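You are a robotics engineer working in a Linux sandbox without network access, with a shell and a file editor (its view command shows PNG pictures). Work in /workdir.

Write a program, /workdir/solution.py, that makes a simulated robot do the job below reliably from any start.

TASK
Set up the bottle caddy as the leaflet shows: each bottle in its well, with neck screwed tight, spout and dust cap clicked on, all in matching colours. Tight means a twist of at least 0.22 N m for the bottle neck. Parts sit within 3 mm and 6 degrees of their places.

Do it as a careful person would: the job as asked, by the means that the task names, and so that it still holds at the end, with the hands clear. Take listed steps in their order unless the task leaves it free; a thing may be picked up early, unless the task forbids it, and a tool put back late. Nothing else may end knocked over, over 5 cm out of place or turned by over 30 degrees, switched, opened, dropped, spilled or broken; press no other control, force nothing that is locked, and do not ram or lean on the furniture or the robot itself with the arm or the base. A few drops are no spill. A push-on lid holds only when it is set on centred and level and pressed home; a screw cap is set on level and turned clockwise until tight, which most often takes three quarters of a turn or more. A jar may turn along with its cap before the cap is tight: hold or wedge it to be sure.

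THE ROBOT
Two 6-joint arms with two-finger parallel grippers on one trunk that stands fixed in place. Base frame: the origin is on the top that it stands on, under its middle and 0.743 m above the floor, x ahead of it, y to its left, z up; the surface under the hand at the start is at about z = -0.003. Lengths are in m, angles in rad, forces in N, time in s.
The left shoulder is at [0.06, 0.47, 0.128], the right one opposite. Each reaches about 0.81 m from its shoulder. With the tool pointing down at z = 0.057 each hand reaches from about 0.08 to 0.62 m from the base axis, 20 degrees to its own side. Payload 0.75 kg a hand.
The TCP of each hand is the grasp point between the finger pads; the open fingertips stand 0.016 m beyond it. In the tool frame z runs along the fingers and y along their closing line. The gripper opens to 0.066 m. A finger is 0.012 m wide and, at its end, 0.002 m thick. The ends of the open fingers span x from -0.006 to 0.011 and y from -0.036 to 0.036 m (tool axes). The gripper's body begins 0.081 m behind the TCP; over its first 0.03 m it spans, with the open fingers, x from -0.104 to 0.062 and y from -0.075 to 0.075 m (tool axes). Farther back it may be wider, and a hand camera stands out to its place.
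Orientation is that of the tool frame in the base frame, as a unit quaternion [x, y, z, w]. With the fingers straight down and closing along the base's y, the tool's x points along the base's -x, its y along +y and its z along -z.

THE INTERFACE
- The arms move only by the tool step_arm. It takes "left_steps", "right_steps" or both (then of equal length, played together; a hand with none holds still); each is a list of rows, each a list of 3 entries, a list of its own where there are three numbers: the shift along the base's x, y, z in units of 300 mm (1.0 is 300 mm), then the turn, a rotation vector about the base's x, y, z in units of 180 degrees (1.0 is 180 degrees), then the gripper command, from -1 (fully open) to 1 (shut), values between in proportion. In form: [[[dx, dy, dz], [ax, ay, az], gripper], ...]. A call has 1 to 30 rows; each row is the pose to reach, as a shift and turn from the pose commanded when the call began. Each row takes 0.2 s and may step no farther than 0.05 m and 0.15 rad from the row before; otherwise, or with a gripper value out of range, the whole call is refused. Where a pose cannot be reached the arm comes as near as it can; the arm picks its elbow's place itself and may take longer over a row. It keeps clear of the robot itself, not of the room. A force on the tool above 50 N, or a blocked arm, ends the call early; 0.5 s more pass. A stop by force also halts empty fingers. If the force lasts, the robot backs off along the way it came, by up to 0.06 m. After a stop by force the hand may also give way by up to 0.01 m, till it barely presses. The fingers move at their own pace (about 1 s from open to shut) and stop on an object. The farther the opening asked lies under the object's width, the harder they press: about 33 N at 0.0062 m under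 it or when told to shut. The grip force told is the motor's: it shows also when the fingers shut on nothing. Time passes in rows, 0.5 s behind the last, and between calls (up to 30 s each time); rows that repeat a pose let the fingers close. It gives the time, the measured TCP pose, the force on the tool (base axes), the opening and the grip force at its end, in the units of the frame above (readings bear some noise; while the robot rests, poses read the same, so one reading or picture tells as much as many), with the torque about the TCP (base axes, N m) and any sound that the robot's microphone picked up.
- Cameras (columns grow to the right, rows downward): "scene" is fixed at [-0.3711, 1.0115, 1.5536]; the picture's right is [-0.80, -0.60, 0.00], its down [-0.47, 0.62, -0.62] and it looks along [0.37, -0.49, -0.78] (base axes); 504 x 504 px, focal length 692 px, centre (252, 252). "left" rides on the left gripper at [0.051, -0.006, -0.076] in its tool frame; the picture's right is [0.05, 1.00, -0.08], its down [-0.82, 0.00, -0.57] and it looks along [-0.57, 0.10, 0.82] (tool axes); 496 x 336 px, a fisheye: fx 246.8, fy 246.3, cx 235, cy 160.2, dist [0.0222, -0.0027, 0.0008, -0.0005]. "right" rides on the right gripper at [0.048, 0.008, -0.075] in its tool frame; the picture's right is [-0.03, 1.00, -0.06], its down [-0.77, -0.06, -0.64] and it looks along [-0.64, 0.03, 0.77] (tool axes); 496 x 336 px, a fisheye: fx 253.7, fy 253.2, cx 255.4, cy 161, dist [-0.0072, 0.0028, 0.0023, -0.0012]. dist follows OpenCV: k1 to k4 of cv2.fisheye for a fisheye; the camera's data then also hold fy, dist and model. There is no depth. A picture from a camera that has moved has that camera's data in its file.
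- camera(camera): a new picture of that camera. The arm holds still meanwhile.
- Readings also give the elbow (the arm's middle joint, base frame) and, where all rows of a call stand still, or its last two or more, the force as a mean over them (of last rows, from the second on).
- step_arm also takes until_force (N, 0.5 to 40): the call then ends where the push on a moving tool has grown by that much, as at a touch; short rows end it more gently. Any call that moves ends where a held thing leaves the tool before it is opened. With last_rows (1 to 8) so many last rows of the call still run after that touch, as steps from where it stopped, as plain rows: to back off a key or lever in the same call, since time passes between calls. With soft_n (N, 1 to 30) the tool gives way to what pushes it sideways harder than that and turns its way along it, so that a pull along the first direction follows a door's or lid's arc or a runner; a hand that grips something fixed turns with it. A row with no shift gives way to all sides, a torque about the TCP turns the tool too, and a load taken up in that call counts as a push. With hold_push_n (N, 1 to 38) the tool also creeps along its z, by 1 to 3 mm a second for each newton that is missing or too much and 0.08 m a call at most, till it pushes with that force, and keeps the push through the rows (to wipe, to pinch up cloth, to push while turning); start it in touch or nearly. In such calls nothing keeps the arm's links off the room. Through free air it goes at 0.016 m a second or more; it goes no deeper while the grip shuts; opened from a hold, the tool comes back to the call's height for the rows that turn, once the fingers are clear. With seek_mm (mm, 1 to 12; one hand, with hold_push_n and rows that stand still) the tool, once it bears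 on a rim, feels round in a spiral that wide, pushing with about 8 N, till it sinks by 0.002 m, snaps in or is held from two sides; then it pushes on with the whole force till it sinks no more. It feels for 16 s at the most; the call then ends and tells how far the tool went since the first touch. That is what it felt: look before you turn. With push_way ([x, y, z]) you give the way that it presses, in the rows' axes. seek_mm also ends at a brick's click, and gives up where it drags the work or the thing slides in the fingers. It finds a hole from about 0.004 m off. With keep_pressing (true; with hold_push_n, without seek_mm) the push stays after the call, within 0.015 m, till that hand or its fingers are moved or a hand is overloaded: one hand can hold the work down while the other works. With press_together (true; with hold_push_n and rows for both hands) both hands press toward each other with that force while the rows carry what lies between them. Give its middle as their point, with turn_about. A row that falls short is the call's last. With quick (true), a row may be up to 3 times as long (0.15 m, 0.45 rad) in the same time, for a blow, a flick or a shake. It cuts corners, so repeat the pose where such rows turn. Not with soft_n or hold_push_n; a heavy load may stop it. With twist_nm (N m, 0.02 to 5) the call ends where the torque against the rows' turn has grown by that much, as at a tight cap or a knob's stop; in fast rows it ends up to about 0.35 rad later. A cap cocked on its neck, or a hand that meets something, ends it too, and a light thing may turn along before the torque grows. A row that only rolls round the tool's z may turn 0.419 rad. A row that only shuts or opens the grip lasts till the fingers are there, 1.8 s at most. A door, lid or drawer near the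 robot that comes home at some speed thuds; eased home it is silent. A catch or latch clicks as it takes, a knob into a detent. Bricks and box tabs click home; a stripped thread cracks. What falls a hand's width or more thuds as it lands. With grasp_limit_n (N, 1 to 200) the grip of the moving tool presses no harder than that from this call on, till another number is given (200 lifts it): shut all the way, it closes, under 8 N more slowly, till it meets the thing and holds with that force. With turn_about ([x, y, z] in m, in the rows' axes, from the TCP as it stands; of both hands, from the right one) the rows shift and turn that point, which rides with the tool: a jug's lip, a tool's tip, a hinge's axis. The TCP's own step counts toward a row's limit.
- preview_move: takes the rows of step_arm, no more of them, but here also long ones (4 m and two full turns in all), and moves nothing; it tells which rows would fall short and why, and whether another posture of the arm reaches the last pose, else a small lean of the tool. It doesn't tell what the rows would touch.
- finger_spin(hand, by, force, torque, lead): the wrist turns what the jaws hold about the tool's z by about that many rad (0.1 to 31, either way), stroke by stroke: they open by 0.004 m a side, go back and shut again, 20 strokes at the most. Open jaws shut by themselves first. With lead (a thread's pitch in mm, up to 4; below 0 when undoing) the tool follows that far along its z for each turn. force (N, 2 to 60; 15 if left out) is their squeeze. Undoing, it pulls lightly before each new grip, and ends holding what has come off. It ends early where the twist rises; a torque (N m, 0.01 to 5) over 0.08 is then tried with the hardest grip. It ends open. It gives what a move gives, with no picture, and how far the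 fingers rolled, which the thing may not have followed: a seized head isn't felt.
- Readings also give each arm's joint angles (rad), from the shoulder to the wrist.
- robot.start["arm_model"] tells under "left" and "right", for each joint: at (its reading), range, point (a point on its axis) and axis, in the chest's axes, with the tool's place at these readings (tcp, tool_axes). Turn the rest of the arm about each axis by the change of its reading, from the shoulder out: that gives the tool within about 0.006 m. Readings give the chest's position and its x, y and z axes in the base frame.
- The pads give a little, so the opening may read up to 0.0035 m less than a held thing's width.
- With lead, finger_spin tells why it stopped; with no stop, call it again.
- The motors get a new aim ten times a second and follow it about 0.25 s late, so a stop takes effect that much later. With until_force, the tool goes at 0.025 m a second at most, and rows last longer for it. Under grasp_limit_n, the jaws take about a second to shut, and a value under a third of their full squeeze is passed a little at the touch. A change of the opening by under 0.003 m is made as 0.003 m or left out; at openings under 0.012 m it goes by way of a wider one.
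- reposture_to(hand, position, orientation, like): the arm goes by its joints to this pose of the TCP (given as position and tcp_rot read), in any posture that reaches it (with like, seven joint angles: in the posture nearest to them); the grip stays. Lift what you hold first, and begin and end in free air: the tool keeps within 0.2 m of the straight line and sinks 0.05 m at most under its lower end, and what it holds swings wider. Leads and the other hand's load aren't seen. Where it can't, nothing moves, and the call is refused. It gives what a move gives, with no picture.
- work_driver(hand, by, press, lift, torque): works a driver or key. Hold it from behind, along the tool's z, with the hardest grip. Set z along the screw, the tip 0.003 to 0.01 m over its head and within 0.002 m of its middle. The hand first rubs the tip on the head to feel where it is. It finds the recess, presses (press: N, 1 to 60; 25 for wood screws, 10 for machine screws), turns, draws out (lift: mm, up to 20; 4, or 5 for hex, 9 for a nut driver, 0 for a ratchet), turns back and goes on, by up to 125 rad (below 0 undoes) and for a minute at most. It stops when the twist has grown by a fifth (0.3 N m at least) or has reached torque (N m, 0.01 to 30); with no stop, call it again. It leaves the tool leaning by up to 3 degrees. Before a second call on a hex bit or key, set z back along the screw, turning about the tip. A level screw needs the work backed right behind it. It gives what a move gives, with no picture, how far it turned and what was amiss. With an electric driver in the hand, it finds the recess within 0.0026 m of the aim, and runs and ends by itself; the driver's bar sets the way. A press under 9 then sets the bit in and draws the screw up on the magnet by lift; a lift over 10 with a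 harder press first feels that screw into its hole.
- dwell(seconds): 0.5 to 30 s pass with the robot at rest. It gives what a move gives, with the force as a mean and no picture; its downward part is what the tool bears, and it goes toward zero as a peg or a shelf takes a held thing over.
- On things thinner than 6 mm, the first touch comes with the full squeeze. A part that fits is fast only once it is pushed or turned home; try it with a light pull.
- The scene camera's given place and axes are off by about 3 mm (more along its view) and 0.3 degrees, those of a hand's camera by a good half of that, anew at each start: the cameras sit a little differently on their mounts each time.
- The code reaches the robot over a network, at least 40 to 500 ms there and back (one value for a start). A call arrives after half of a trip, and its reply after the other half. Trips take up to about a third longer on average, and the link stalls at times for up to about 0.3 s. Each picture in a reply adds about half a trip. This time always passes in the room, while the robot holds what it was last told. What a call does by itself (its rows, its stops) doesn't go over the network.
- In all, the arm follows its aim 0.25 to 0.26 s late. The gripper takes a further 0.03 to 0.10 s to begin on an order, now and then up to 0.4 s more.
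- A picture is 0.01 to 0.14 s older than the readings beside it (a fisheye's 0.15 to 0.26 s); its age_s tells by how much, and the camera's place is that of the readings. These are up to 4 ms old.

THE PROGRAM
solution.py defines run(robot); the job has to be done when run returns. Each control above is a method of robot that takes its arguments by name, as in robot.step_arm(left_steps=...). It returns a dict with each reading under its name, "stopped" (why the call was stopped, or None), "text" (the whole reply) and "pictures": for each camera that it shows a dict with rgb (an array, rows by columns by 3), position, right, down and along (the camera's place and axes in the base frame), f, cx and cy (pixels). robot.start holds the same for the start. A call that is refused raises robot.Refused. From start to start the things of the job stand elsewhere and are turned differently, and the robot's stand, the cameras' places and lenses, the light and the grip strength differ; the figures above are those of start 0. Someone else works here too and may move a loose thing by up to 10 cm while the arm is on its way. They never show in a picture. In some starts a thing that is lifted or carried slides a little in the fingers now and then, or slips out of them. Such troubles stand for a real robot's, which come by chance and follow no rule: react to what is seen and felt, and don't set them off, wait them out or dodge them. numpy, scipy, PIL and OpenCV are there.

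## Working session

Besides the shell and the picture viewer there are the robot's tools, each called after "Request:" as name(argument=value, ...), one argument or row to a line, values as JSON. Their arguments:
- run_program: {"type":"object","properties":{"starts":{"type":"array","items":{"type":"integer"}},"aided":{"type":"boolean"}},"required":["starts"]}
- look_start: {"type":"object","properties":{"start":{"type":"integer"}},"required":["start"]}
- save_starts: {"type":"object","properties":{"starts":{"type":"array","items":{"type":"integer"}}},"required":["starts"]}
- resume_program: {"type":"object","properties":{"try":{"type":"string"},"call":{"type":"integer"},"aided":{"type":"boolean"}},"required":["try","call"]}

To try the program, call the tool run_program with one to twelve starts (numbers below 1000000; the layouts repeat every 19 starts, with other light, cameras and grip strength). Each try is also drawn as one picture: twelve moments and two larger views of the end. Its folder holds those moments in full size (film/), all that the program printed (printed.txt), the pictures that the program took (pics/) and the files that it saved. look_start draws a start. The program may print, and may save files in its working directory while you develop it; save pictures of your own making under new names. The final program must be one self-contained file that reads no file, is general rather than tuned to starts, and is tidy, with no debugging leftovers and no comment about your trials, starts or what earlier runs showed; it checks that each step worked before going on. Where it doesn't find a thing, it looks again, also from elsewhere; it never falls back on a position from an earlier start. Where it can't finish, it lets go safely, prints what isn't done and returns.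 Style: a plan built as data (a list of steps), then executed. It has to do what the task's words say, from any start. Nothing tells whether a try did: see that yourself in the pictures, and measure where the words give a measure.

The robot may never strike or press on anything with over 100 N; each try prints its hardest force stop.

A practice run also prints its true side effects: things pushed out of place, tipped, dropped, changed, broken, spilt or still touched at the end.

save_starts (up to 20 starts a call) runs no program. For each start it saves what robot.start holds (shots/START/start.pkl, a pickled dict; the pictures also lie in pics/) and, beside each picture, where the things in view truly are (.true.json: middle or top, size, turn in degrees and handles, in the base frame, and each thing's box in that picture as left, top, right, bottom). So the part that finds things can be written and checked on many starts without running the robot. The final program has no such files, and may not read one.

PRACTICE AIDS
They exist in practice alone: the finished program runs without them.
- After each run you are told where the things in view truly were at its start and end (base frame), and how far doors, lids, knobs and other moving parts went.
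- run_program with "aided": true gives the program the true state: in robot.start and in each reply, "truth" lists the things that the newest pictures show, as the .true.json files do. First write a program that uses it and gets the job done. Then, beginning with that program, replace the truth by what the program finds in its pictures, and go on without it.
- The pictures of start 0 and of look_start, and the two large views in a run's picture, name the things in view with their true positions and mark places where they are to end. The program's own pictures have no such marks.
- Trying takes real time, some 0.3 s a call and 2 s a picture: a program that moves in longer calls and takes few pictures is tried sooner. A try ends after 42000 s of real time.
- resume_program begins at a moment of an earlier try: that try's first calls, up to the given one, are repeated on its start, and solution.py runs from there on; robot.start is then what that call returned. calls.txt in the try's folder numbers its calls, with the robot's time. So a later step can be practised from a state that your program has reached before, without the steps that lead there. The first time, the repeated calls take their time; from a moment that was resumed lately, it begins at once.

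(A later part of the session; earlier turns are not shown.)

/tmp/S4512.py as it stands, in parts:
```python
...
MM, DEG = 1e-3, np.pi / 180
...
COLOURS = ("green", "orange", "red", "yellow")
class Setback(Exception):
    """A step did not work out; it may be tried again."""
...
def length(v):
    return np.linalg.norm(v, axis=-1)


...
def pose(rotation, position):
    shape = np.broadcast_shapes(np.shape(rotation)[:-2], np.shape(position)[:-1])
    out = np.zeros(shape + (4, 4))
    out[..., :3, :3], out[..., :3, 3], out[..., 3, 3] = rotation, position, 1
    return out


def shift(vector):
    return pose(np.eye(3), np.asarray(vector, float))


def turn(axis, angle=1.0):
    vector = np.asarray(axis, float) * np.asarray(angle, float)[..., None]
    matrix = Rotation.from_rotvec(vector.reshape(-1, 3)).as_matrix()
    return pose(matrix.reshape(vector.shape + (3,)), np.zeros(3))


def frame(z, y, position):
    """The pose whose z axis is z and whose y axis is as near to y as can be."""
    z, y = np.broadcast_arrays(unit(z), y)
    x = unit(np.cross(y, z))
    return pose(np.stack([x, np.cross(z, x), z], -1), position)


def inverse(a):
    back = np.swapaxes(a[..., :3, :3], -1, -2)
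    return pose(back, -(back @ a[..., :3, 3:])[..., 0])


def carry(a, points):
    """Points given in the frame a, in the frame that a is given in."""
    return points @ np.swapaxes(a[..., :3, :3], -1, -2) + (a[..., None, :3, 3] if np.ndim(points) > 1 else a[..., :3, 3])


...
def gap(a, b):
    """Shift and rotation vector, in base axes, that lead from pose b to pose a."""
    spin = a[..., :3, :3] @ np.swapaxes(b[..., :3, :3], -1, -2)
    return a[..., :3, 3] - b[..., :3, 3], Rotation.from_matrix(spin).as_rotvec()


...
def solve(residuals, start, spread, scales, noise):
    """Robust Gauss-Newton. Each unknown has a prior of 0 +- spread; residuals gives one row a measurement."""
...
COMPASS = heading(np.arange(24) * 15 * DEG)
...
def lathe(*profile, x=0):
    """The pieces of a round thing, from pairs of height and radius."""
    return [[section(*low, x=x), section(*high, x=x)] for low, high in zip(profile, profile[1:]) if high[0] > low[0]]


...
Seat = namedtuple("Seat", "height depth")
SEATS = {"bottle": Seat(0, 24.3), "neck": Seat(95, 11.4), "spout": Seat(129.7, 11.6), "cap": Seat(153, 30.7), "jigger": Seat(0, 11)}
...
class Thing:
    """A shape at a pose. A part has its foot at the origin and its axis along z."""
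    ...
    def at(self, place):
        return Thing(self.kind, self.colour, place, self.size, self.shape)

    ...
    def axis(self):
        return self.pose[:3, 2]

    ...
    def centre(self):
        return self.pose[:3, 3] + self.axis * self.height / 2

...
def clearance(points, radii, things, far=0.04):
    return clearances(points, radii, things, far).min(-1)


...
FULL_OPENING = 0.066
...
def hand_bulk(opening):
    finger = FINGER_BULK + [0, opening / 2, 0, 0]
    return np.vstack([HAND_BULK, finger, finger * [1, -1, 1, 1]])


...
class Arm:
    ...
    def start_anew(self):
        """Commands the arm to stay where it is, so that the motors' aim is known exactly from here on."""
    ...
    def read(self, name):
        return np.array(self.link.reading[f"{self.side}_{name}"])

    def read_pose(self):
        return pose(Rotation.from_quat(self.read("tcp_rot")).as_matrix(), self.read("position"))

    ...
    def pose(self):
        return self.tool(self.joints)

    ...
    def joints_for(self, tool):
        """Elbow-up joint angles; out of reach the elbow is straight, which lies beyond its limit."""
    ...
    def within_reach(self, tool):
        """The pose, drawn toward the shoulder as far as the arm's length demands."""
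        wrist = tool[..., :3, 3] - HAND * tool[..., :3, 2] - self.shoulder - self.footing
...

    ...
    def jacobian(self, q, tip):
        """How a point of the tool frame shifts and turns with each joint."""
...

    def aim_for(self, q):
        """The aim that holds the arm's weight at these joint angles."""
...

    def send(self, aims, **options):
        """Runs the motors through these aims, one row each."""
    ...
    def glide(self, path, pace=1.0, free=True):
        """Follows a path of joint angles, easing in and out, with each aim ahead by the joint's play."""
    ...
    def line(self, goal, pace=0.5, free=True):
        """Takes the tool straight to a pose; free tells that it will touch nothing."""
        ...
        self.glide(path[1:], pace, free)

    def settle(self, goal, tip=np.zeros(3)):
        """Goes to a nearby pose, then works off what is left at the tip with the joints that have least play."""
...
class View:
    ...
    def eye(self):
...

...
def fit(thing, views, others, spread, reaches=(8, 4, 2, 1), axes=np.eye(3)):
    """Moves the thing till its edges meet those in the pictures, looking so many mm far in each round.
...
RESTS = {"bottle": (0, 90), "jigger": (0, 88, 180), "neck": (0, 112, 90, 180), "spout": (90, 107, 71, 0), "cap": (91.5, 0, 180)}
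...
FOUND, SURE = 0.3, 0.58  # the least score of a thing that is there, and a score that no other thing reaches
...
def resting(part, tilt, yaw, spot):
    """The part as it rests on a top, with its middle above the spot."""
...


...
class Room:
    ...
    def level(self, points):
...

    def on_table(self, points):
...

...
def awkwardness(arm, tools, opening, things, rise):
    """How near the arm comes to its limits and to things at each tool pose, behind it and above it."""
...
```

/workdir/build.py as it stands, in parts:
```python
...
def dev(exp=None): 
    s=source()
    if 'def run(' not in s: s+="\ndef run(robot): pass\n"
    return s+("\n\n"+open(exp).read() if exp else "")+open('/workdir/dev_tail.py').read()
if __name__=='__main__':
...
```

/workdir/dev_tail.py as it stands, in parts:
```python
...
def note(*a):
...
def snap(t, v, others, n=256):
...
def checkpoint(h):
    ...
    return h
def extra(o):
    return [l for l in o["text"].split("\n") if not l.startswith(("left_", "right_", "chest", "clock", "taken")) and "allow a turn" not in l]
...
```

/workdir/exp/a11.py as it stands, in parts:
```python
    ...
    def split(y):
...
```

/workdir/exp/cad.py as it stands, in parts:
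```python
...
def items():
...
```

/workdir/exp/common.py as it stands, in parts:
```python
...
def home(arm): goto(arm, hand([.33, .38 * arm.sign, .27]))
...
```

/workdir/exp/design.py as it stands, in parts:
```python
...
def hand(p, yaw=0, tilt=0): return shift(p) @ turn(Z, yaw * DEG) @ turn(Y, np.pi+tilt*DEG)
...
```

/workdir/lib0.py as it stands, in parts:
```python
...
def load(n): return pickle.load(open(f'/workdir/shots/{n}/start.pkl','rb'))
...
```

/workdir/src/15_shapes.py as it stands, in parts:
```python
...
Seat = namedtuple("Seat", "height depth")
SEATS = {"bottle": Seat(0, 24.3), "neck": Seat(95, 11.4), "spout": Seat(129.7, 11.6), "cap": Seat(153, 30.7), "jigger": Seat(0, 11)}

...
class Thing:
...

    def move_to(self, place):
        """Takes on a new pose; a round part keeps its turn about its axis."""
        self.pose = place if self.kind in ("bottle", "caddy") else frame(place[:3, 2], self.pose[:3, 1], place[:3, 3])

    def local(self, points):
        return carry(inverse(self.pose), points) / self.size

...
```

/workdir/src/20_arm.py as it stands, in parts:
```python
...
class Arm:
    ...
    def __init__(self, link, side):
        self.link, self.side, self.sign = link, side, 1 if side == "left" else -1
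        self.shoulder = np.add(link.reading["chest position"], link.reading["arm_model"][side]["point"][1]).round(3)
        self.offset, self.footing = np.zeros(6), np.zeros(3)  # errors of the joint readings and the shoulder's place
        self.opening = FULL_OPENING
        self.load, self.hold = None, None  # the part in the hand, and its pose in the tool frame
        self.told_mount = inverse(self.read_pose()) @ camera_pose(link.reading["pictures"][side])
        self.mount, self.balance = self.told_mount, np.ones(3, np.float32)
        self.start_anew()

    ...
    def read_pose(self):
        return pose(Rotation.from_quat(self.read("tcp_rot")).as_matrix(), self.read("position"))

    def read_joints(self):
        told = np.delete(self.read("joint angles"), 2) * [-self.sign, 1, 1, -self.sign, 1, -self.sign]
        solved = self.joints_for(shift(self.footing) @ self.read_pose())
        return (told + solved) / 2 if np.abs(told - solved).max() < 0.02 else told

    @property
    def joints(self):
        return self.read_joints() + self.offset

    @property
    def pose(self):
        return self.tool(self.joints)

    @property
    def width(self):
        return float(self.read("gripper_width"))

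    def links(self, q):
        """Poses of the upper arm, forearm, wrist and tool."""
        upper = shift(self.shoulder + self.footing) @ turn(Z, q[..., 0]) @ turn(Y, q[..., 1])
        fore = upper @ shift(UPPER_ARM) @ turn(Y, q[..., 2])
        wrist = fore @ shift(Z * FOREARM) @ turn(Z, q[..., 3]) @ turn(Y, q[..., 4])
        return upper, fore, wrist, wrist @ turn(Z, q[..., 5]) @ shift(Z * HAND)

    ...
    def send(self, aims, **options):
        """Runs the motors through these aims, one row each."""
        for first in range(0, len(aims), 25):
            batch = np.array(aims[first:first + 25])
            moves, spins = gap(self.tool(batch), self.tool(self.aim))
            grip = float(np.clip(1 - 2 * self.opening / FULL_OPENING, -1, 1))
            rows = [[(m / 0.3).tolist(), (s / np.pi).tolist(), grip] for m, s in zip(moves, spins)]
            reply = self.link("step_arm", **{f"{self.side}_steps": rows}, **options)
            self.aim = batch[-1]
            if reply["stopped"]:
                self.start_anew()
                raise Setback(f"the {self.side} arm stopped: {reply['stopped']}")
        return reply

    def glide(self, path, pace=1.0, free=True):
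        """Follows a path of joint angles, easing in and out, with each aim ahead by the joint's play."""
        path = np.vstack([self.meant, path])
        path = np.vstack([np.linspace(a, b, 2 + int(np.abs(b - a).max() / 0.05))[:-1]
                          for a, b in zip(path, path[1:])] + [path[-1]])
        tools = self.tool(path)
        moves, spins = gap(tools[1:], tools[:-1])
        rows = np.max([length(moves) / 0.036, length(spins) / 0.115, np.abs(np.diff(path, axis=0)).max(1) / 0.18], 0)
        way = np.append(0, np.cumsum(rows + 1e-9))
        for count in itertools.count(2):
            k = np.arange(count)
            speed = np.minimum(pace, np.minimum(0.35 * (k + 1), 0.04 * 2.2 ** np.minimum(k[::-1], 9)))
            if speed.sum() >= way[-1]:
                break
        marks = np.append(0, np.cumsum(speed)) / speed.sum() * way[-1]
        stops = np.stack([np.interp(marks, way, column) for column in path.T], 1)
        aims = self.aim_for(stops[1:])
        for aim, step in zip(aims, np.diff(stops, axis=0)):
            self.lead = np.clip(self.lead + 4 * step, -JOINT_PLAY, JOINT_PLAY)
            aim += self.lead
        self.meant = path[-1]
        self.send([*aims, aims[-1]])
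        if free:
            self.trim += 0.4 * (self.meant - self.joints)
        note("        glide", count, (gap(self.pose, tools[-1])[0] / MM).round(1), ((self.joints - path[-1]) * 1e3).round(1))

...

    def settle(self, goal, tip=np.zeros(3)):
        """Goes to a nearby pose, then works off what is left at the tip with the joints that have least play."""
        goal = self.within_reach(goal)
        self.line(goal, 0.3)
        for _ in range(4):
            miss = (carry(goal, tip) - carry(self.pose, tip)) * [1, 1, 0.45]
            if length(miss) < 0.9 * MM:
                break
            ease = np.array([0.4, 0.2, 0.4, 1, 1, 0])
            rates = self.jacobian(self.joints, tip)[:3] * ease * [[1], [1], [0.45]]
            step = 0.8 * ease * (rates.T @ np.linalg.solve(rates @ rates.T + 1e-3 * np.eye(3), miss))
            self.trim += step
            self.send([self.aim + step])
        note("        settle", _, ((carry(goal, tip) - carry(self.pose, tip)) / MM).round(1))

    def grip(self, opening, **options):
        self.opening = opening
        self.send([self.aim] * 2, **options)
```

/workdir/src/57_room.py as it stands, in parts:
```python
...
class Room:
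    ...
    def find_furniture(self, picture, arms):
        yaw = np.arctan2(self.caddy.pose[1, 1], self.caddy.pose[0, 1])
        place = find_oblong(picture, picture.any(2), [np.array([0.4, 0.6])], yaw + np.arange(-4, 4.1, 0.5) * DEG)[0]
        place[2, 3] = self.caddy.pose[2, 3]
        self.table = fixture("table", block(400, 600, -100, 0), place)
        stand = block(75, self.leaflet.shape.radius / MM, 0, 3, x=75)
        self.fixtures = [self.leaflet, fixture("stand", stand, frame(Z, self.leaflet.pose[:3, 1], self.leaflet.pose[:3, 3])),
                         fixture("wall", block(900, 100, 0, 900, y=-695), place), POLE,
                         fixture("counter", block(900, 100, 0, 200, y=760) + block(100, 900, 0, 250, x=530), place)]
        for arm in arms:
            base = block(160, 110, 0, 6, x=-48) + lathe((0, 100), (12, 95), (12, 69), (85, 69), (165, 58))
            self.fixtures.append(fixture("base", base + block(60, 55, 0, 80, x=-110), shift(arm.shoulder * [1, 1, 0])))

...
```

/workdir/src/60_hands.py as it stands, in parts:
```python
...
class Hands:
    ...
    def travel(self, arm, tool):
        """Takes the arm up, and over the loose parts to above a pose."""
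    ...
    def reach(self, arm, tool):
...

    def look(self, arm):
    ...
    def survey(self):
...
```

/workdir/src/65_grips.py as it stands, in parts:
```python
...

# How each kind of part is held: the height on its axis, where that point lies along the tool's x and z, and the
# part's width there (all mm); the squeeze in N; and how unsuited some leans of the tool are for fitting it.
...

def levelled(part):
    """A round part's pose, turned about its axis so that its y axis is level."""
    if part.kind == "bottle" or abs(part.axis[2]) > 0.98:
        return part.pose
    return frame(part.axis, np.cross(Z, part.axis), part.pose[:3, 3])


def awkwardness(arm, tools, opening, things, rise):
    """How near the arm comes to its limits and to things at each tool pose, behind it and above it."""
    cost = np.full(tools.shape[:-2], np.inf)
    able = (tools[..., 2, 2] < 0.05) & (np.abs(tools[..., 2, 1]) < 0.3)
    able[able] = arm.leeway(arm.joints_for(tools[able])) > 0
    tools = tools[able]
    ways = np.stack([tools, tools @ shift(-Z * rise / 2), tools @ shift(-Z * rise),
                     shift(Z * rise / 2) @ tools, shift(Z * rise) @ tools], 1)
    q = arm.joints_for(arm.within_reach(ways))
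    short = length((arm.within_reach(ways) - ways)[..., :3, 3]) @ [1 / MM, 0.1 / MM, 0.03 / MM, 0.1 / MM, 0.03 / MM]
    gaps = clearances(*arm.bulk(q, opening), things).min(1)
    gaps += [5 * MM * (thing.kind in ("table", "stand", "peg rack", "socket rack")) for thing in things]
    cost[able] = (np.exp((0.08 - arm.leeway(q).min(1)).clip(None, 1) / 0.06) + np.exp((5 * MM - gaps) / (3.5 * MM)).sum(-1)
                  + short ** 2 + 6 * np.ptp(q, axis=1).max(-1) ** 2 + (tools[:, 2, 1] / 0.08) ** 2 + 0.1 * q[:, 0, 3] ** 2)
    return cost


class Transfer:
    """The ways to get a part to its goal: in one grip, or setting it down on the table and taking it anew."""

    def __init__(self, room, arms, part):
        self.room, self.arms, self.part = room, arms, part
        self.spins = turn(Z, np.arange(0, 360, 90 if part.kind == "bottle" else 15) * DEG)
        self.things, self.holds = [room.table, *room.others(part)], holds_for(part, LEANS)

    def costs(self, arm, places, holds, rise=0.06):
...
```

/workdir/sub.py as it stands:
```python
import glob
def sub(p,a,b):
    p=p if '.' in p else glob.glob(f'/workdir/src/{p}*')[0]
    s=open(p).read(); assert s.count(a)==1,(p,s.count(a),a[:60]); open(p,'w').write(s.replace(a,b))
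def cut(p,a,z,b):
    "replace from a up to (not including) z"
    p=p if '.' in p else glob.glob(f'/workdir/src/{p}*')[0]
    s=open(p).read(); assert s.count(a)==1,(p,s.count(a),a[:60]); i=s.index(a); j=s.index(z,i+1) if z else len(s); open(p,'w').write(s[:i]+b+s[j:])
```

```bash
cd /workdir && cat > /tmp/ed.py <<'E'
from sub import *
# ---- arm
sub('20','''        self.opening = FULL_OPENING
''','''        self.opening, self.shunned = FULL_OPENING, []  # shunned are the tool poses at which something went wrong
''')
sub('20','''            if reply["stopped"]:
                self.start_anew()
                raise Setback(f"the {self.side} arm stopped: {reply['stopped']}")
''','''            if reply["stopped"] or "out of reach" in reply["text"]:
                self.start_anew()
                raise Setback(f"the {self.side} arm did not get there: {reply['stopped'] or 'out of reach'}")
''')
sub('20','def glide(self, path, pace=1.0, free=True):','def glide(self, path, pace=1.0, free=True, **options):')
sub('20','self.send([*aims, aims[-1]])','self.send([*aims, aims[-1]], **options)')
cut('20','    def settle(',None,'''    def settle(self, goal, tip=np.zeros(3)):
        """Goes to a nearby pose, then works off what is left at the tip with the joints that have least play."""
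        goal, ease, weight = self.within_reach(goal), np.array([0.4, 0.2, 0.4, 1, 1, 0]), np.array([1, 1, 0.45])
        self.line(goal, 0.3)
        for _ in range(3):
            miss = (carry(goal, tip) - carry(self.pose, tip)).clip(-2.5 * MM, 2.5 * MM) * weight
            if length(miss) < 0.9 * MM:
                break
            rates = self.jacobian(self.joints, tip)[:3] * ease * weight[:, None]
            step = 0.8 * ease * (rates.T @ np.linalg.solve(rates @ rates.T + 1e-3 * np.eye(3), miss))
            self.trim += step
            self.send([self.aim + step])
        note("        settle", _, ((carry(goal, tip) - carry(self.pose, tip)) / MM).round(1))

    def lower(self, goal):
        """Lowers the tool to a pose in short steps, till something bears it. Returns how far above the pose that is."""
        above = (self.pose - goal)[2, 3]
        for left in np.arange(0, (self.tool(self.meant) - goal)[2, 3] - MM, 4 * MM)[::-1]:
            self.line(shift(Z * left) @ goal, 0.15, free=False)
            before, above = above, (self.pose - goal)[2, 3]
            note("      lower", left / MM, ((self.pose - goal)[:3, 3] / MM).round(1), self.read("force"))
            if above > left + 4 * MM and above > before - 1.5 * MM:
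                break
        return above

    def push_till_snap(self):
        """Bears down harder and harder, keeping the tool over the same spot. Returns whether something snapped in."""
        start, snapped = self.tool(self.meant), False
        for _ in range(25):
            sunk = (start - self.pose)[2, 3]
            if snapped or sunk > 14 * MM or length(self.read("force")) > 40:
                break
            step = self.joints_for(shift(-Z * (sunk + 3.5 * MM)) @ start) - self.joints
            snapped = "snap" in self.send([self.aim + step])["text"]
            note("      push", ((self.pose - start)[:3, 3] / MM).round(1), self.read("force"))
        self.send(np.linspace(self.aim, self.aim_for(self.joints), 4))
        self.meant, self.lead = self.joints, np.zeros(6)
        return snapped

    def grip(self, opening, **options):
        """Moves the fingers, with the joints at ease."""
        self.opening, lead, self.lead = opening, self.lead, np.zeros(6)
        self.send([self.aim - lead])
        self.send([self.aim] * 2, **options)
''')
sub('20','''        self.send([self.aim - lead])
        self.send([self.aim] * 2, **options)
''','''        self.send([self.aim - lead] * (6 if opening else 10), **options)
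''')
sub('20','''    def links(self, q):''','''    @property
    def twist(self):
        """The torque against a clockwise turn of the tool, in N m."""
        return -self.read("moment") @ self.read_pose()[:3, 2]

    def links(self, q):''')
# ---- shapes, room
cut('15','    def move_to','    def local','')
sub('15','"spout": Seat(129.7, 11.6), "cap": Seat(153, 30.7)','"spout": Seat(129, 12.3), "cap": Seat(152.3, 30.7)')
sub('57','lathe((0, 100), (12, 95), (12, 69), (85, 69), (165, 58))','lathe((0, 106), (24, 106), (24, 86), (100, 86), (175, 72))')
# ---- grips
cut('65','# How each kind','def levelled','''# How the fingers meet a part: the height on its axis, where that point lies along the tool's x and z, and the
# part's width there (all mm); the squeeze in N; and how unsuited some leans of the tool are at the part's seat.
# A lean is the angle between tool and part in degrees, above 0 where the camera is on the side of the part's top.
Grip = namedtuple("Grip", "height x z width squeeze leans")
ANY_LEAN, STEEP = {-90: 14, -45: 4, 0: 0, 45: 0.5, 60: 2, 90: 9}, {-45: 30, -15: 2, 0: 0, 15: 2, 30: 7, 60: 30}
CARRYING = {"bottle": Grip(70, 3, 6, 47.7, 200, {-90: 9, -45: 2.5, 0: 0, 45: 2.5, 90: 9}),
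            "neck": Grip(9, 2, 10, 48, 200, {-90: 20, -45: 3, -5: 0, 5: 1, 20: 30, 50: 30, 65: 12, 90: 20}),
            "spout": Grip(17.5, 3, 8, 23.6, 200, ANY_LEAN),
            "cap": Grip(20, 3, 11.5, 15.9, 7, ANY_LEAN),
            "jigger": Grip(84, 3, 6, 41, 15, {-90: 20, -45: 4, -10: 0, 5: 1, 30: 6, 90: 20})}
FASTENING = {"neck": Grip(11, 1, 10, 48, 200, {-30: 30, 0: 0, 30: 30}),
             "spout": Grip(30, 3, 13, 8, 10, STEEP),  # round the tube, with the fingertips over the collar
             "cap": Grip(39, 3, 16, 0, 10, STEEP)}  # shut, just over its top
LEANS = np.arange(-135, 136, 7.5)
Choice = namedtuple("Choice", "cost arm place tool opening")  # tool is given in the frame of the part at its place
RELAY_COST, TOO_AWKWARD = 5.0, 40.0


''')
cut('65','class Transfer',None,'''class Approach:
    """The ways for a hand to meet a part."""

    def __init__(self, room, arms, part, grip):
        self.room, self.arms, self.part, self.grip = room, arms, part, grip
        self.things, self.opening = [room.table, *room.others(part)], min(FULL_OPENING, (grip.width * part.size + 13) * MM)
        self.spins = turn(Z, np.arange(0, 360, 90 if part.kind == "bottle" else 15) * DEG)
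        self.holds = shift(np.array([grip.x, 0, grip.z]) * MM) @ turn(Y, np.pi - LEANS * DEG) @ shift(-Z * grip.height * MM * part.size)

    def costs(self, arm, places, holds, rise=0.06):
        """The cost of each place of the part, hold (its pose in the tool frame) and turn about its axis."""
        tools = np.asarray(places)[:, None, None] @ self.spins @ inverse(holds)[:, None]
        return awkwardness(arm, tools, self.opening, self.things, rise)

    def fitting(self, arm, holds, rise=None):
        leans = np.arctan2(holds[:, 0, 2], -holds[:, 2, 2]) / DEG
        unsuited = np.interp(leans, *zip(*self.grip.leans.items()))
        return self.costs(arm, [self.room.seat(self.part)], holds, rise or (SEATS[self.part.kind].depth + 15) * MM) + unsuited[:, None]

    def best(self, arm, places, holds, costs):
        place, hold, spin = np.unravel_index(costs.argmin(), costs.shape)
        return Choice(costs.min(), arm, places[place], self.spins[spin] @ inverse(holds[hold]), self.opening)

    def cheapest(self, choices):
        choice = min(choices, key=lambda choice: choice.cost)
        note("    choice", self.part, [round(float(c.cost), 1) for c in choices], choice.arm.side, round(np.arctan2(choice.tool[2, 0], -choice.tool[2, 2]) / DEG))
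        if choice.cost > TOO_AWKWARD:
            raise Setback(f"there is no room to handle the {self.part}")
        return choice

    def pressing(self):
        seat = [self.room.seat(self.part)]
        return self.cheapest([self.best(arm, seat, self.holds, self.fitting(arm, self.holds, 0.035)) for arm in self.arms])

    def turning(self):
        """Where a hand is to begin its clockwise strokes, and through what angle they can go."""
        seat, found = [self.room.seat(self.part)], []
        for arm in self.arms:
            costs = self.fitting(arm, self.holds, 0.005)
            roll = arm.joints_for(seat[0] @ self.spins @ inverse(self.holds)[:, None])[..., 5]
            worst = np.maximum(costs, self.fitting(arm, self.holds, 0.05))
            for steps in range(1, 16):
                worst = np.maximum(worst, np.where(np.roll(roll, steps, -1) > roll, np.roll(costs, steps, -1), np.inf))
                found.append((self.best(arm, seat, self.holds, worst + 50 / steps), steps * 15 * DEG))
        choice, arc = min(found, key=lambda pair: pair[0].cost)
        return self.cheapest([choice]), arc


class Transfer(Approach):
    """The ways to get a part to its seat: in one grip, or setting it down on the table and taking it anew."""

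    def __init__(self, room, arms, part):
        super().__init__(room, arms, part, CARRYING[part.kind])

    @cached_property
    def relays(self):
        """Free places on the table, with the cost of going on from each."""
        spots, grid = [], self.room.on_table(np.mgrid[0.05:0.55:0.02, -0.5:0.5:0.02, 0:1].reshape(3, -1).T)
        free = clearance(grid[:, None] + np.outer([0.01, 0.1], Z), np.zeros(2), self.things[1:], 0.09) - self.part.reach / 2
        for _ in range(14):
            spots.append(grid[(free - 0.06 * np.abs(grid[:, 1])).argmax()])
            free[length(grid - spots[-1]) < 0.08] = -1
        tilt = 90 if self.part.axis[2] < -0.7 else RESTS[self.part.kind][0]
        yaws = range(0, 360, 30) if tilt else range(0, 90, 30 if self.part.kind == "bottle" else 90)
        places = [resting(self.part, tilt, yaw * DEG, spot).pose for spot in spots for yaw in yaws]
        handling = np.array([self.costs(arm, places, self.holds).min(-1) for arm in self.arms])
        onward = (handling + [self.fitting(arm, self.holds).min(-1) for arm in self.arms]).min((0, 2))
        again = (handling + (handling + onward[:, None]).min(1, keepdims=True)).min((0, 2)) + RELAY_COST
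        return places, np.minimum(onward, again) + RELAY_COST

    def relaying(self, arm, holds):
        return self.costs(arm, self.relays[0], holds) + self.relays[1][:, None, None]

    def takings(self, way):
        """Each arm's best way to take the part, if it is then to go on in this way."""
        here = [levelled(self.part)]
        return [self.best(arm, here, self.holds, self.costs(arm, here, self.holds) + way(arm, self.holds).min((0, 2))[:, None])
                for arm in self.arms]

    def taking(self):
        choices = self.takings(self.fitting)
        if min(choice.cost for choice in choices) > 1.6 * RELAY_COST:
            choices += self.takings(self.relaying)
        return self.cheapest(choices)

    def setting_down(self, arm):
        return self.best(arm, self.relays[0], arm.hold[None], self.relaying(arm, arm.hold[None]))

    def leaving(self, arm):
        """Where the arm is to put the part as it now holds it."""
        choice = self.best(arm, [self.room.seat(self.part)], arm.hold[None], self.fitting(arm, arm.hold[None]))
        return self.cheapest([choice, self.setting_down(arm)] if choice.cost > 1.6 * RELAY_COST else [choice])
''')
sub('65','''+ 0.1 * q[:, 0, 3] ** 2)
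''','''+ 0.1 * q[:, 0, 3] ** 2
                  + 6 * (0.75 - q[:, 0, 2]).clip(0))
    for shunned in arm.shunned:
        cost[able] += 4 * np.exp(-np.square((tools - shunned) * [2, 2, 2, 10]).sum((1, 2)))
''')
E
PYTHONPATH=. python3 /tmp/ed.py
cat > src/70_handling.py <<'E'
# ---------------------------------------------------------------- taking and leaving parts

# How sure a pose is, as fit takes it: of a part between the pads (in the tool's axes), standing, and lying.
IN_HAND, STANDING, LYING = [3, 0.4, 3, 0.3, 8, 0.3, 0], [5, 5, 3, 0.12, 0.12, 6, 0], [6, 6, 3, 2, 2, 15, 0]


class Handling(Hands):
    """Takes, carries and sets down parts."""

    def refit(self, thing, views, others, spread, reaches=(4, 2, 1), axes=np.eye(3)):
        """The thing's pose as these views show it."""
        found, score = fit(thing, views, others, spread, reaches, axes)
        note("    refit", thing, len(views), round(score, 2), ((found.centre - thing.centre) @ axes / MM).round(1), (gap(found.pose, thing.pose)[1] @ axes / DEG).round(1), snap(found, views[-1], others))
        if score < FOUND / 2:
            raise Setback(f"the {thing} is not where it should be")
        return found.pose if thing.kind in ("bottle", "caddy") else frame(found.axis, thing.pose[:3, 1], found.pose[:3, 3])

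    def close_in(self, part, choice):
        """Brings the open fingers round the part, correcting the way by pictures."""
        arm, views = choice.arm, []
        arm.opening = choice.opening
        self.come_down(arm, part.pose @ choice.tool @ shift(-Z * 0.06))
        others, spread = self.room.others(part), STANDING if abs(part.axis[2]) > 0.998 else LYING
        for back, reaches in ((0.025, (9, 5, 2, 1)), (0.0, (4, 2, 1))):
            views.append(self.look(arm))
            part.pose = self.refit(part, views, others, spread, reaches)
            arm.settle(part.pose @ choice.tool @ shift(-Z * back))
        part.pose = self.refit(part, [views[-1], self.look(arm)], others, spread)
        if length(gap(part.pose @ choice.tool, arm.pose)[0]) > 2 * MM:
            arm.settle(part.pose @ choice.tool)
        if length(gap(part.pose @ choice.tool, arm.pose)[0] * [1, 1, 0.6]) > 4 * MM:
            raise Setback(f"the fingers did not get round the {part}")

    def take(self, part, choice):
        arm, part.pose = choice.arm, choice.place
        tips = carry(part.pose @ choice.tool, hand_bulk(choice.opening)[:, :3])
        lift = max(0, 3.8 * MM - (tips[:, 2] - self.room.level(tips)).min())
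        choice = choice._replace(tool=shift(lift * part.pose[2, :3]) @ choice.tool)
        self.close_in(part, choice)
        arm.grip(0.0, grasp_limit_n=CARRYING[part.kind].squeeze)
        arm.load, arm.hold = part, inverse(choice.tool)
        note("    took", part, arm.width / MM, CARRYING[part.kind].width * part.size, arm.read("grasp_force"), lift / MM, arm.read("force"))
        arm.line(shift(Z * 0.05) @ arm.tool(arm.meant))
        self.check_hold(arm)

    def check_hold(self, arm):
        """Measures how the part sits in the hand. Returns the view."""
        part, view = arm.load, self.look(arm)
        if not holds_on(arm):
            raise Setback(f"the {part} is not in the hand")
        part.pose = self.refit(part, [view], [], IN_HAND, (4, 2, 1, 0.6), view.tool[:3, :3])
        view.hold = arm.hold = inverse(view.tool) @ part.pose
        return view

    def let_go(self, arm, opening):
        """Opens the fingers and draws them back."""
        if arm.load:
            arm.load.pose = arm.pose @ arm.hold
        arm.load = None
        arm.grip(opening)
        arm.line(arm.tool(arm.meant) @ shift(-Z * 0.04))

    def put_down(self, choice):
        arm, part = choice.arm, choice.arm.load
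        place = choice.place @ choice.tool @ arm.hold
        self.come_down(arm, shift(Z * 0.03) @ place @ inverse(arm.hold))
        self.check_hold(arm)
        arm.line(shift(Z * 0.007) @ place @ inverse(arm.hold))
        arm.lower(shift(-Z * 0.003) @ place @ inverse(arm.hold))
        self.let_go(arm, choice.opening)
        part.pose = self.refit(part, [self.look(arm)], self.room.others(part), LYING, (6, 3, 1))

    def fetch(self, part):
        """Gets the part into a hand that can take it to its seat. Returns how."""
        for _ in range(4):
            transfer = Transfer(self.room, self.arms, part)
            if self.busy.load is not part:
                self.take(part, transfer.taking())
            choice = transfer.leaving(self.busy)
            if np.allclose(choice.place, self.room.seat(part)):
                return choice
            self.put_down(choice)
        raise Setback(f"no hand got the {part} in a fitting grip")

    def line_up(self, arm, seat, aside):
        """Brings the held part to just above what takes it. Returns the seat as this hand sees it."""
        part, views = arm.load, []
        base, others = self.room.base(part)
        offset, depth = inverse(base.pose) @ seat, SEATS[part.kind].depth * MM * part.size
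        for height in (0.016, 0.008, 0.004):
            views.append(self.check_hold(arm))
            base.pose = self.refit(base, views[-1:], others, [3, 3, 2, 0.1, 0.1, 2, 0], (6, 3, 1.5, 1))
            arm.settle(shift(aside + Z * (depth + height)) @ base.pose @ offset @ inverse(arm.hold), arm.hold[:3, 3])
        return base.pose @ offset
E
cat > src/80_job.py <<'E'
# ---------------------------------------------------------------- the job

TIGHT = 0.38  # N m: the 0.22 that the neck needs, the wrist's own friction and a margin
PITCH = 4.0 * MM
LOOSE = {"bottle": 0, "neck": 6 * MM, "spout": 1.4 * MM, "cap": 1.4 * MM, "jigger": 0}  # how high a part rests till fastened


class Job(Handling):
    """The actions of the plan. Each raises Setback unless it has found that it worked."""

    def clear(self, part):
        """Moves the part to open ground if the bottles would later be in the way of taking it."""
        now, later = Transfer(self.room, self.arms, part), Transfer(self.room, self.arms, part)
        later.things = later.things + [self.room.base(Thing(part.kind, colour, part.pose, part.size))[0] for colour in COLOURS]
        if clearance(part.centre[None], np.zeros(1), later.things[-4:], 0.2) > 0.11:
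            return
        waiting = min(choice.cost for choice in later.takings(later.fitting) + later.takings(later.relaying))
        choice = min(now.takings(later.relaying), key=lambda choice: choice.cost)
        note("    clear", part, waiting, choice.cost)
        if choice.cost < min(waiting - 2, TOO_AWKWARD):
            self.take(part, choice)
            self.put_down(later.cheapest([later.setting_down(choice.arm)]))

    def insert(self, part):
        """Sets the part into its well, its ring or the part below it."""
        choice = self.fetch(part)
        arm, depth, loose = choice.arm, SEATS[part.kind].depth * MM * part.size, LOOSE[part.kind] * part.size
        place = choice.place @ choice.tool @ arm.hold
        self.come_down(arm, shift(Z * (depth + 0.03)) @ place @ inverse(arm.hold))
        for aside in [np.zeros(3), *(COMPASS[::8] * 1.6 * MM)]:
            seat = self.line_up(arm, place, aside)
            above = arm.lower(shift(aside + Z * (loose - 3 * MM)) @ seat @ inverse(arm.hold)) - 3 * MM
            note("    in", above / MM, truly(self, part))
            if above < min(0.62 * (depth - loose), 9 * MM):
                break
            arm.line(shift(Z * (depth + 0.025)) @ seat @ inverse(arm.hold))
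        else:
            raise Setback(f"the {part} does not go in")
        self.let_go(arm, choice.opening)
        self.check_seat(arm, part, shift(Z * loose) @ seat)

    def check_seat(self, arm, part, seat):
        part.pose = self.refit(part.at(seat), [self.look(arm)], self.room.others(part), [3, 3, 5, 2, 2, 3, 0], (6, 3, 1))
        note("    seated", truly(self, part))
        if length(gap(part.pose, seat)[0]) > 5.5 * MM or part.axis[2] < np.cos(6 * DEG):
            raise Setback(f"the {part} does not sit right")
        part.pose = pose(self.room.seat(part)[:3, :3], part.pose[:3, 3])

    def tighten(self, part):
        """Turns the neck clockwise, stroke by stroke, till it resists with the torque asked for."""
        choice, arc = Approach(self.room, self.arms, part, FASTENING["neck"]).turning()
        arm, rise = choice.arm, PITCH * part.size / (2 * np.pi)

        def swing(angle, rise, **options):
            tool, angles = arm.tool(arm.meant), np.linspace(0, angle, 2 + int(abs(angle) / 0.1))[1:]
            screw = shift(np.outer(angles * rise, Z)) @ turn(Z, angles)
            arm.glide(arm.joints_for(tool @ inverse(choice.tool) @ screw @ choice.tool), free=False, **options)

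        def turned():
            return (0.3 - gap(arm.pose, part.pose @ choice.tool)[1][2]) % (2 * np.pi) - 0.3

        self.close_in(part, choice)
        for _ in range(2 + int(15 / arc)):
            arm.grip(0.0, grasp_limit_n=200)
            with suppress(Setback):
                swing(-arc, rise, twist_nm=0.2)
            note("      stroke", turned(), arc, arm.twist, arm.width / MM, ((arm.pose @ inverse(choice.tool) - part.pose)[:3, 3] / MM).round(1))
            while arm.twist < TIGHT and turned() < arc - 0.1 and arm.width > 42 * MM * part.size:
                swing(-0.04 if arm.twist > 0.2 else -0.08, rise)
                note("      inch", turned(), arm.twist, arm.width / MM)
            tight = arm.twist >= TIGHT and arm.width > 42 * MM * part.size
            arm.start_anew()
            if tight:
                self.let_go(arm, FULL_OPENING)
                return self.check_seat(arm, part, self.room.seat(part))
            arm.grip(FULL_OPENING)
            part.pose = shift(-Z * turned() * rise) @ part.pose
            swing(turned(), 0)
            part.pose = self.refit(part, [self.look(arm)], self.room.others(part), STANDING)
            arm.settle(part.pose @ choice.tool)
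        raise Setback(f"the {part} does not get tight")

    def click(self, part):
        """Presses the part down till it is heard to snap home."""
        choice = Approach(self.room, self.arms, part, FASTENING[part.kind]).pressing()
        self.close_in(part, choice)
        choice.arm.grip(0.0, grasp_limit_n=FASTENING[part.kind].squeeze)
        note(checkpoint(self))
        snapped = choice.arm.push_till_snap()
        self.let_go(choice.arm, choice.opening)
        note("    clicked", snapped, truly(self, part))
        if not snapped:
            raise Setback(f"the {part} did not click")
E
cat >> src/60_hands.py <<'E'

    def come_down(self, arm, tool):
        self.travel(arm, tool)
        self.look(arm)
        self.reach(arm, tool)
E
python3 - <<'E'
from sub import *
sub('65','def levelled','''def holds_on(arm):
    return arm.load and arm.width > 0.55 * CARRYING[arm.load.kind].width * MM


def levelled''')
sub('/workdir/dev_tail.py','def extra(o):','''def truly(h, part):
    if "truth" not in h.link.reading: return ""
    c = (part.at(h.busy.pose @ h.busy.hold) if h.busy.load is part else part).centre; h.look(h.busy)
    return [(t["name"].split()[-1], (np.array(t["centre"]) * 1e3).round().astype(int).tolist(), t["tilt"]) for t in h.link.reading["truth"] if length(np.array(t["centre"])[:2] - c[:2]) < 0.03], (c / MM).round(1)
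def extra(o):''')
E
cat > exp/e6.py <<'E'
def experiment(robot):
    h = Job(robot); h.survey(); note(checkpoint(h)); bad = set()
    for kind, colour in [(k, c) for k in ("bottle", "neck", "spout", "cap") for c in COLOURS[1:3]] + [("jigger", "copper")]:
        if colour in bad: continue
        try:
            part = h.room.parts[kind, colour]; note("STEP", part)
            h.insert(part); note(checkpoint(h))
            if kind == "neck": h.tighten(part)
            if kind in ("spout", "cap"): h.click(part)
        except Setback as e:
            print(part, str(e)[:80]); note("SETBACK", e)
            if h.busy.load: break
            h.let_go(h.busy, 0.06)
            if "sit right" not in str(e): bad.add(colour)
        part.pose = h.room.seat(part); h.room.fitted.append(part); note(checkpoint(h))
E
python3 build.py exp/e6.py
```

```text
1617 lines
```

Request:
run_program(
  starts=[0,4,10],
  aided=true,
)

```text
start 0: the program ran to its end; ended at 1 s after 1 calls; force stops 0; side effects: none; picture: runs/024_start0/film.png
truly, at the start (base frame, m): lime bottle middle [0.436, 0.065, 0.051], turned 85.0 degrees; orange bottle middle [0.33, 0.37, 0.051], turned -161.0 degrees; hibiscus bottle middle [0.445, 0.364, 0.051], turned -136.0 degrees; agave bottle middle [0.391, 0.244, 0.051], turned -57.0 degrees; copper jigger middle [0.186, -0.244, 0.04], turned 82.0 degrees; bottle neck middle [0.235, -0.508, 0.02], turned 48.0 degrees; pour spout middle [0.509, -0.292, 0.009], turned -11.0 degrees; dust cap middle [0.348, 0.467, 0.004], turned 94.0 degrees; bottle neck middle [0.222, -0.303, 0.02], turned -142.0 degrees; pour spout middle [0.395, -0.142, 0.009], turned 1.0 degrees; dust cap middle [0.16, 0.051, 0.004], turned -116.0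 degrees; bottle neck middle [0.423, -0.019, 0.02], turned 168.0 degrees; pour spout middle [0.301, -0.305, 0.009], turned -14.0 degrees; dust cap middle [0.508, 0.472, 0.004], turned 119.0 degrees; bottle neck middle [0.172, -0.09, 0.02], turned -154.0 degrees; dust cap middle [0.406, 0.486, 0.004], turned -166.0 degrees
truly, at the end (base frame, m): lime bottle middle [0.436, 0.065, 0.051], turned 85.0 degrees; orange bottle middle [0.33, 0.37, 0.051], turned -161.0 degrees; hibiscus bottle middle [0.445, 0.364, 0.051], turned -136.0 degrees; agave bottle middle [0.391, 0.244, 0.051], turned -57.0 degrees; copper jigger middle [0.186, -0.244, 0.04], turned 82.0 degrees; bottle neck middle [0.235, -0.508, 0.02], turned 48.0 degrees; pour spout middle [0.509, -0.292, 0.009], turned -11.0 degrees; dust cap middle [0.348, 0.467, 0.004], turned 94.0 degrees; bottle neck middle [0.222, -0.303, 0.02], turned -142.0 degrees; pour spout middle [0.395, -0.142, 0.009], turned 1.0 degrees; dust cap middle [0.16, 0.051, 0.004], turned -116.0 degrees; bottle neck middle [0.423, -0.019, 0.02], turned 168.0 degrees; pour spout middle [0.301, -0.305, 0.009], turned -14.0 degrees; dust cap middle [0.508, 0.472, 0.004], turned 119.0 degrees; bottle neck middle [0.172, -0.09, 0.02], turned -154.0 degrees; dust cap middle [0.406, 0.486, 0.004], turned -166.0 degrees
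Recorder(robot))
         ~~~~^^^^^^^^^^^^^^^^^
  File "solution.py", line 1542, in experiment
    h = Job(robot); h.survey(); note(checkpoint(h)); bad = set()
  File "solution.py", line 1155, in __init__
    self.arms = [Arm(self.link, "left"), Arm(self.link, "right")]
                                         ~~~^^^^^^^^^^^^^^^^^^^^
  File "solution.py", line 342, in __init__
    self.shoulder = np.add(link.reading["chest position"], link.reading["arm_model"][side]["point"][1]).round(3)
                                                           ~~~~~~~~~~~~^^^^^^^^^^^^^
KeyError: 'arm_model'

start 4: the program ran to its end; ended at 1 s after 1 calls; force stops 0; side effects: none; picture: runs/024_start4/film.png
truly, at the start (base frame, m): lime bottle middle [0.549, 0.468, 0.054], turned 155.0 degrees; orange bottle middle [0.447, 0.275, 0.054], turned 54.0 degrees; hibiscus bottle middle [0.589, 0.264, 0.054], turned -151.0 degrees; agave bottle middle [0.419, -0.002, 0.054], turned -9.0 degrees; copper jigger middle [0.182, -0.057, 0.043], turned 99.0 degrees; bottle neck middle [0.527, -0.433, 0.022], turned -64.0 degrees; pour spout middle [0.228, -0.474, 0.009], turned 11.0 degrees; dust cap middle [0.17, 0.253, 0.005], turned 85.0 degrees; bottle neck middle [0.275, -0.58, 0.022], turned -72.0 degrees; pour spout middle [0.31, -0.477, 0.01], turned -15.0 degrees; dust cap middle [0.303, 0.212, 0.005], turned 75.0 degrees; bottle neck middle [0.558, -0.301, 0.022], turned -5.0 degrees; pour spout middle [0.323, -0.296, 0.01], turned 157.0 degrees; dust cap middle [0.538, 0.324, 0.005], turned 110.0 degrees; bottle neck middle [0.078, -0.284, 0.022], turned 168.0 degrees; pour spout middle [0.082, -0.218, 0.01], turned 177.0 degrees
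truly, at the end (base frame, m): lime bottle middle [0.549, 0.468, 0.054], turned 155.0 degrees; orange bottle middle [0.447, 0.275, 0.054], turned 54.0 degrees; hibiscus bottle middle [0.589, 0.264, 0.054], turned -151.0 degrees; agave bottle middle [0.419, -0.002, 0.054], turned -9.0 degrees; copper jigger middle [0.182, -0.057, 0.043], turned 99.0 degrees; bottle neck middle [0.527, -0.433, 0.022], turned -64.0 degrees; pour spout middle [0.228, -0.474, 0.009], turned 11.0 degrees; dust cap middle [0.17, 0.253, 0.005], turned 85.0 degrees; bottle neck middle [0.275, -0.58, 0.022], turned -72.0 degrees; pour spout middle [0.31, -0.477, 0.01], turned -15.0 degrees; dust cap middle [0.303, 0.212, 0.005], turned 75.0 degrees; bottle neck middle [0.558, -0.301, 0.022], turned -5.0 degrees; pour spout middle [0.323, -0.296, 0.01], turned 157.0 degrees; dust cap middle [0.538, 0.324, 0.005], turned 110.0 degrees; bottle neck middle [0.078, -0.284, 0.022], turned 168.0 degrees; pour spout middle [0.082, -0.218, 0.01], turned 177.0 degrees
Recorder(robot))
         ~~~~^^^^^^^^^^^^^^^^^
  File "solution.py", line 1542, in experiment
    h = Job(robot); h.survey(); note(checkpoint(h)); bad = set()
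  File "solution.py", line 1155, in __init__
    self.arms = [Arm(self.link, "left"), Arm(self.link, "right")]
                                         ~~~^^^^^^^^^^^^^^^^^^^^
  File "solution.py", line 342, in __init__
    self.shoulder = np.add(link.reading["chest position"], link.reading["arm_model"][side]["point"][1]).round(3)
                                                           ~~~~~~~~~~~~^^^^^^^^^^^^^
KeyError: 'arm_model'

start 10: the program ran to its end; ended at 1 s after 1 calls; force stops 0; side effects: none; picture: runs/024_start10/film.png
truly, at the start (base frame, m): lime bottle middle [0.144, 0.354, 0.047], turned 106.0 degrees; orange bottle middle [0.438, -0.021, 0.047], turned -101.0 degrees; hibiscus bottle middle [0.464, 0.424, 0.047], turned -50.0 degrees; agave bottle middle [0.332, 0.369, 0.047], turned 91.0 degrees; copper jigger middle [0.125, -0.104, 0.037], turned 171.0 degrees; bottle neck middle [0.286, -0.454, 0.015], turned 8.0 degrees; pour spout middle [0.168, -0.299, 0.003], turned -107.0 degrees; dust cap middle [0.439, 0.326, -0.001], turned 122.0 degrees; bottle neck middle [0.272, -0.285, 0.015], turned -27.0 degrees; pour spout middle [0.382, -0.22, 0.003], turned 117.0 degrees; dust cap middle [0.153, 0.09, -0.001], turned -135.0 degrees; bottle neck middle [0.358, -0.326, 0.015], turned -132.0 degrees; pour spout middle [0.352, -0.464, 0.003], turned 88.0 degrees; dust cap middle [0.49, 0.341, -0.001], turned 138.0 degrees; pour spout middle [0.413, 0.108, 0.003], turned -155.0 degrees; dust cap middle [0.351, 0.532, -0.001], turned 135.0 degrees
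truly, at the end (base frame, m): lime bottle middle [0.144, 0.354, 0.047], turned 106.0 degrees; orange bottle middle [0.438, -0.021, 0.047], turned -101.0 degrees; hibiscus bottle middle [0.464, 0.424, 0.047], turned -50.0 degrees; agave bottle middle [0.332, 0.369, 0.047], turned 91.0 degrees; copper jigger middle [0.125, -0.104, 0.037], turned 171.0 degrees; bottle neck middle [0.286, -0.454, 0.015], turned 8.0 degrees; pour spout middle [0.168, -0.299, 0.003], turned -107.0 degrees; dust cap middle [0.439, 0.326, -0.001], turned 122.0 degrees; bottle neck middle [0.272, -0.285, 0.015], turned -27.0 degrees; pour spout middle [0.382, -0.22, 0.003], turned 117.0 degrees; dust cap middle [0.153, 0.09, -0.001], turned -135.0 degrees; bottle neck middle [0.358, -0.326, 0.015], turned -132.0 degrees; pour spout middle [0.352, -0.464, 0.003], turned 88.0 degrees; dust cap middle [0.49, 0.341, -0.001], turned 138.0 degrees; pour spout middle [0.413, 0.108, 0.003], turned -155.0 degrees; dust cap middle [0.351, 0.532, -0.001], turned 135.0 degrees
Recorder(robot))
         ~~~~^^^^^^^^^^^^^^^^^
  File "solution.py", line 1542, in experiment
    h = Job(robot); h.survey(); note(checkpoint(h)); bad = set()
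  File "solution.py", line 1155, in __init__
    self.arms = [Arm(self.link, "left"), Arm(self.link, "right")]
                                         ~~~^^^^^^^^^^^^^^^^^^^^
  File "solution.py", line 342, in __init__
    self.shoulder = np.add(link.reading["chest position"], link.reading["arm_model"][side]["point"][1]).round(3)
                                                           ~~~~~~~~~~~~^^^^^^^^^^^^^
KeyError: 'arm_model'
```

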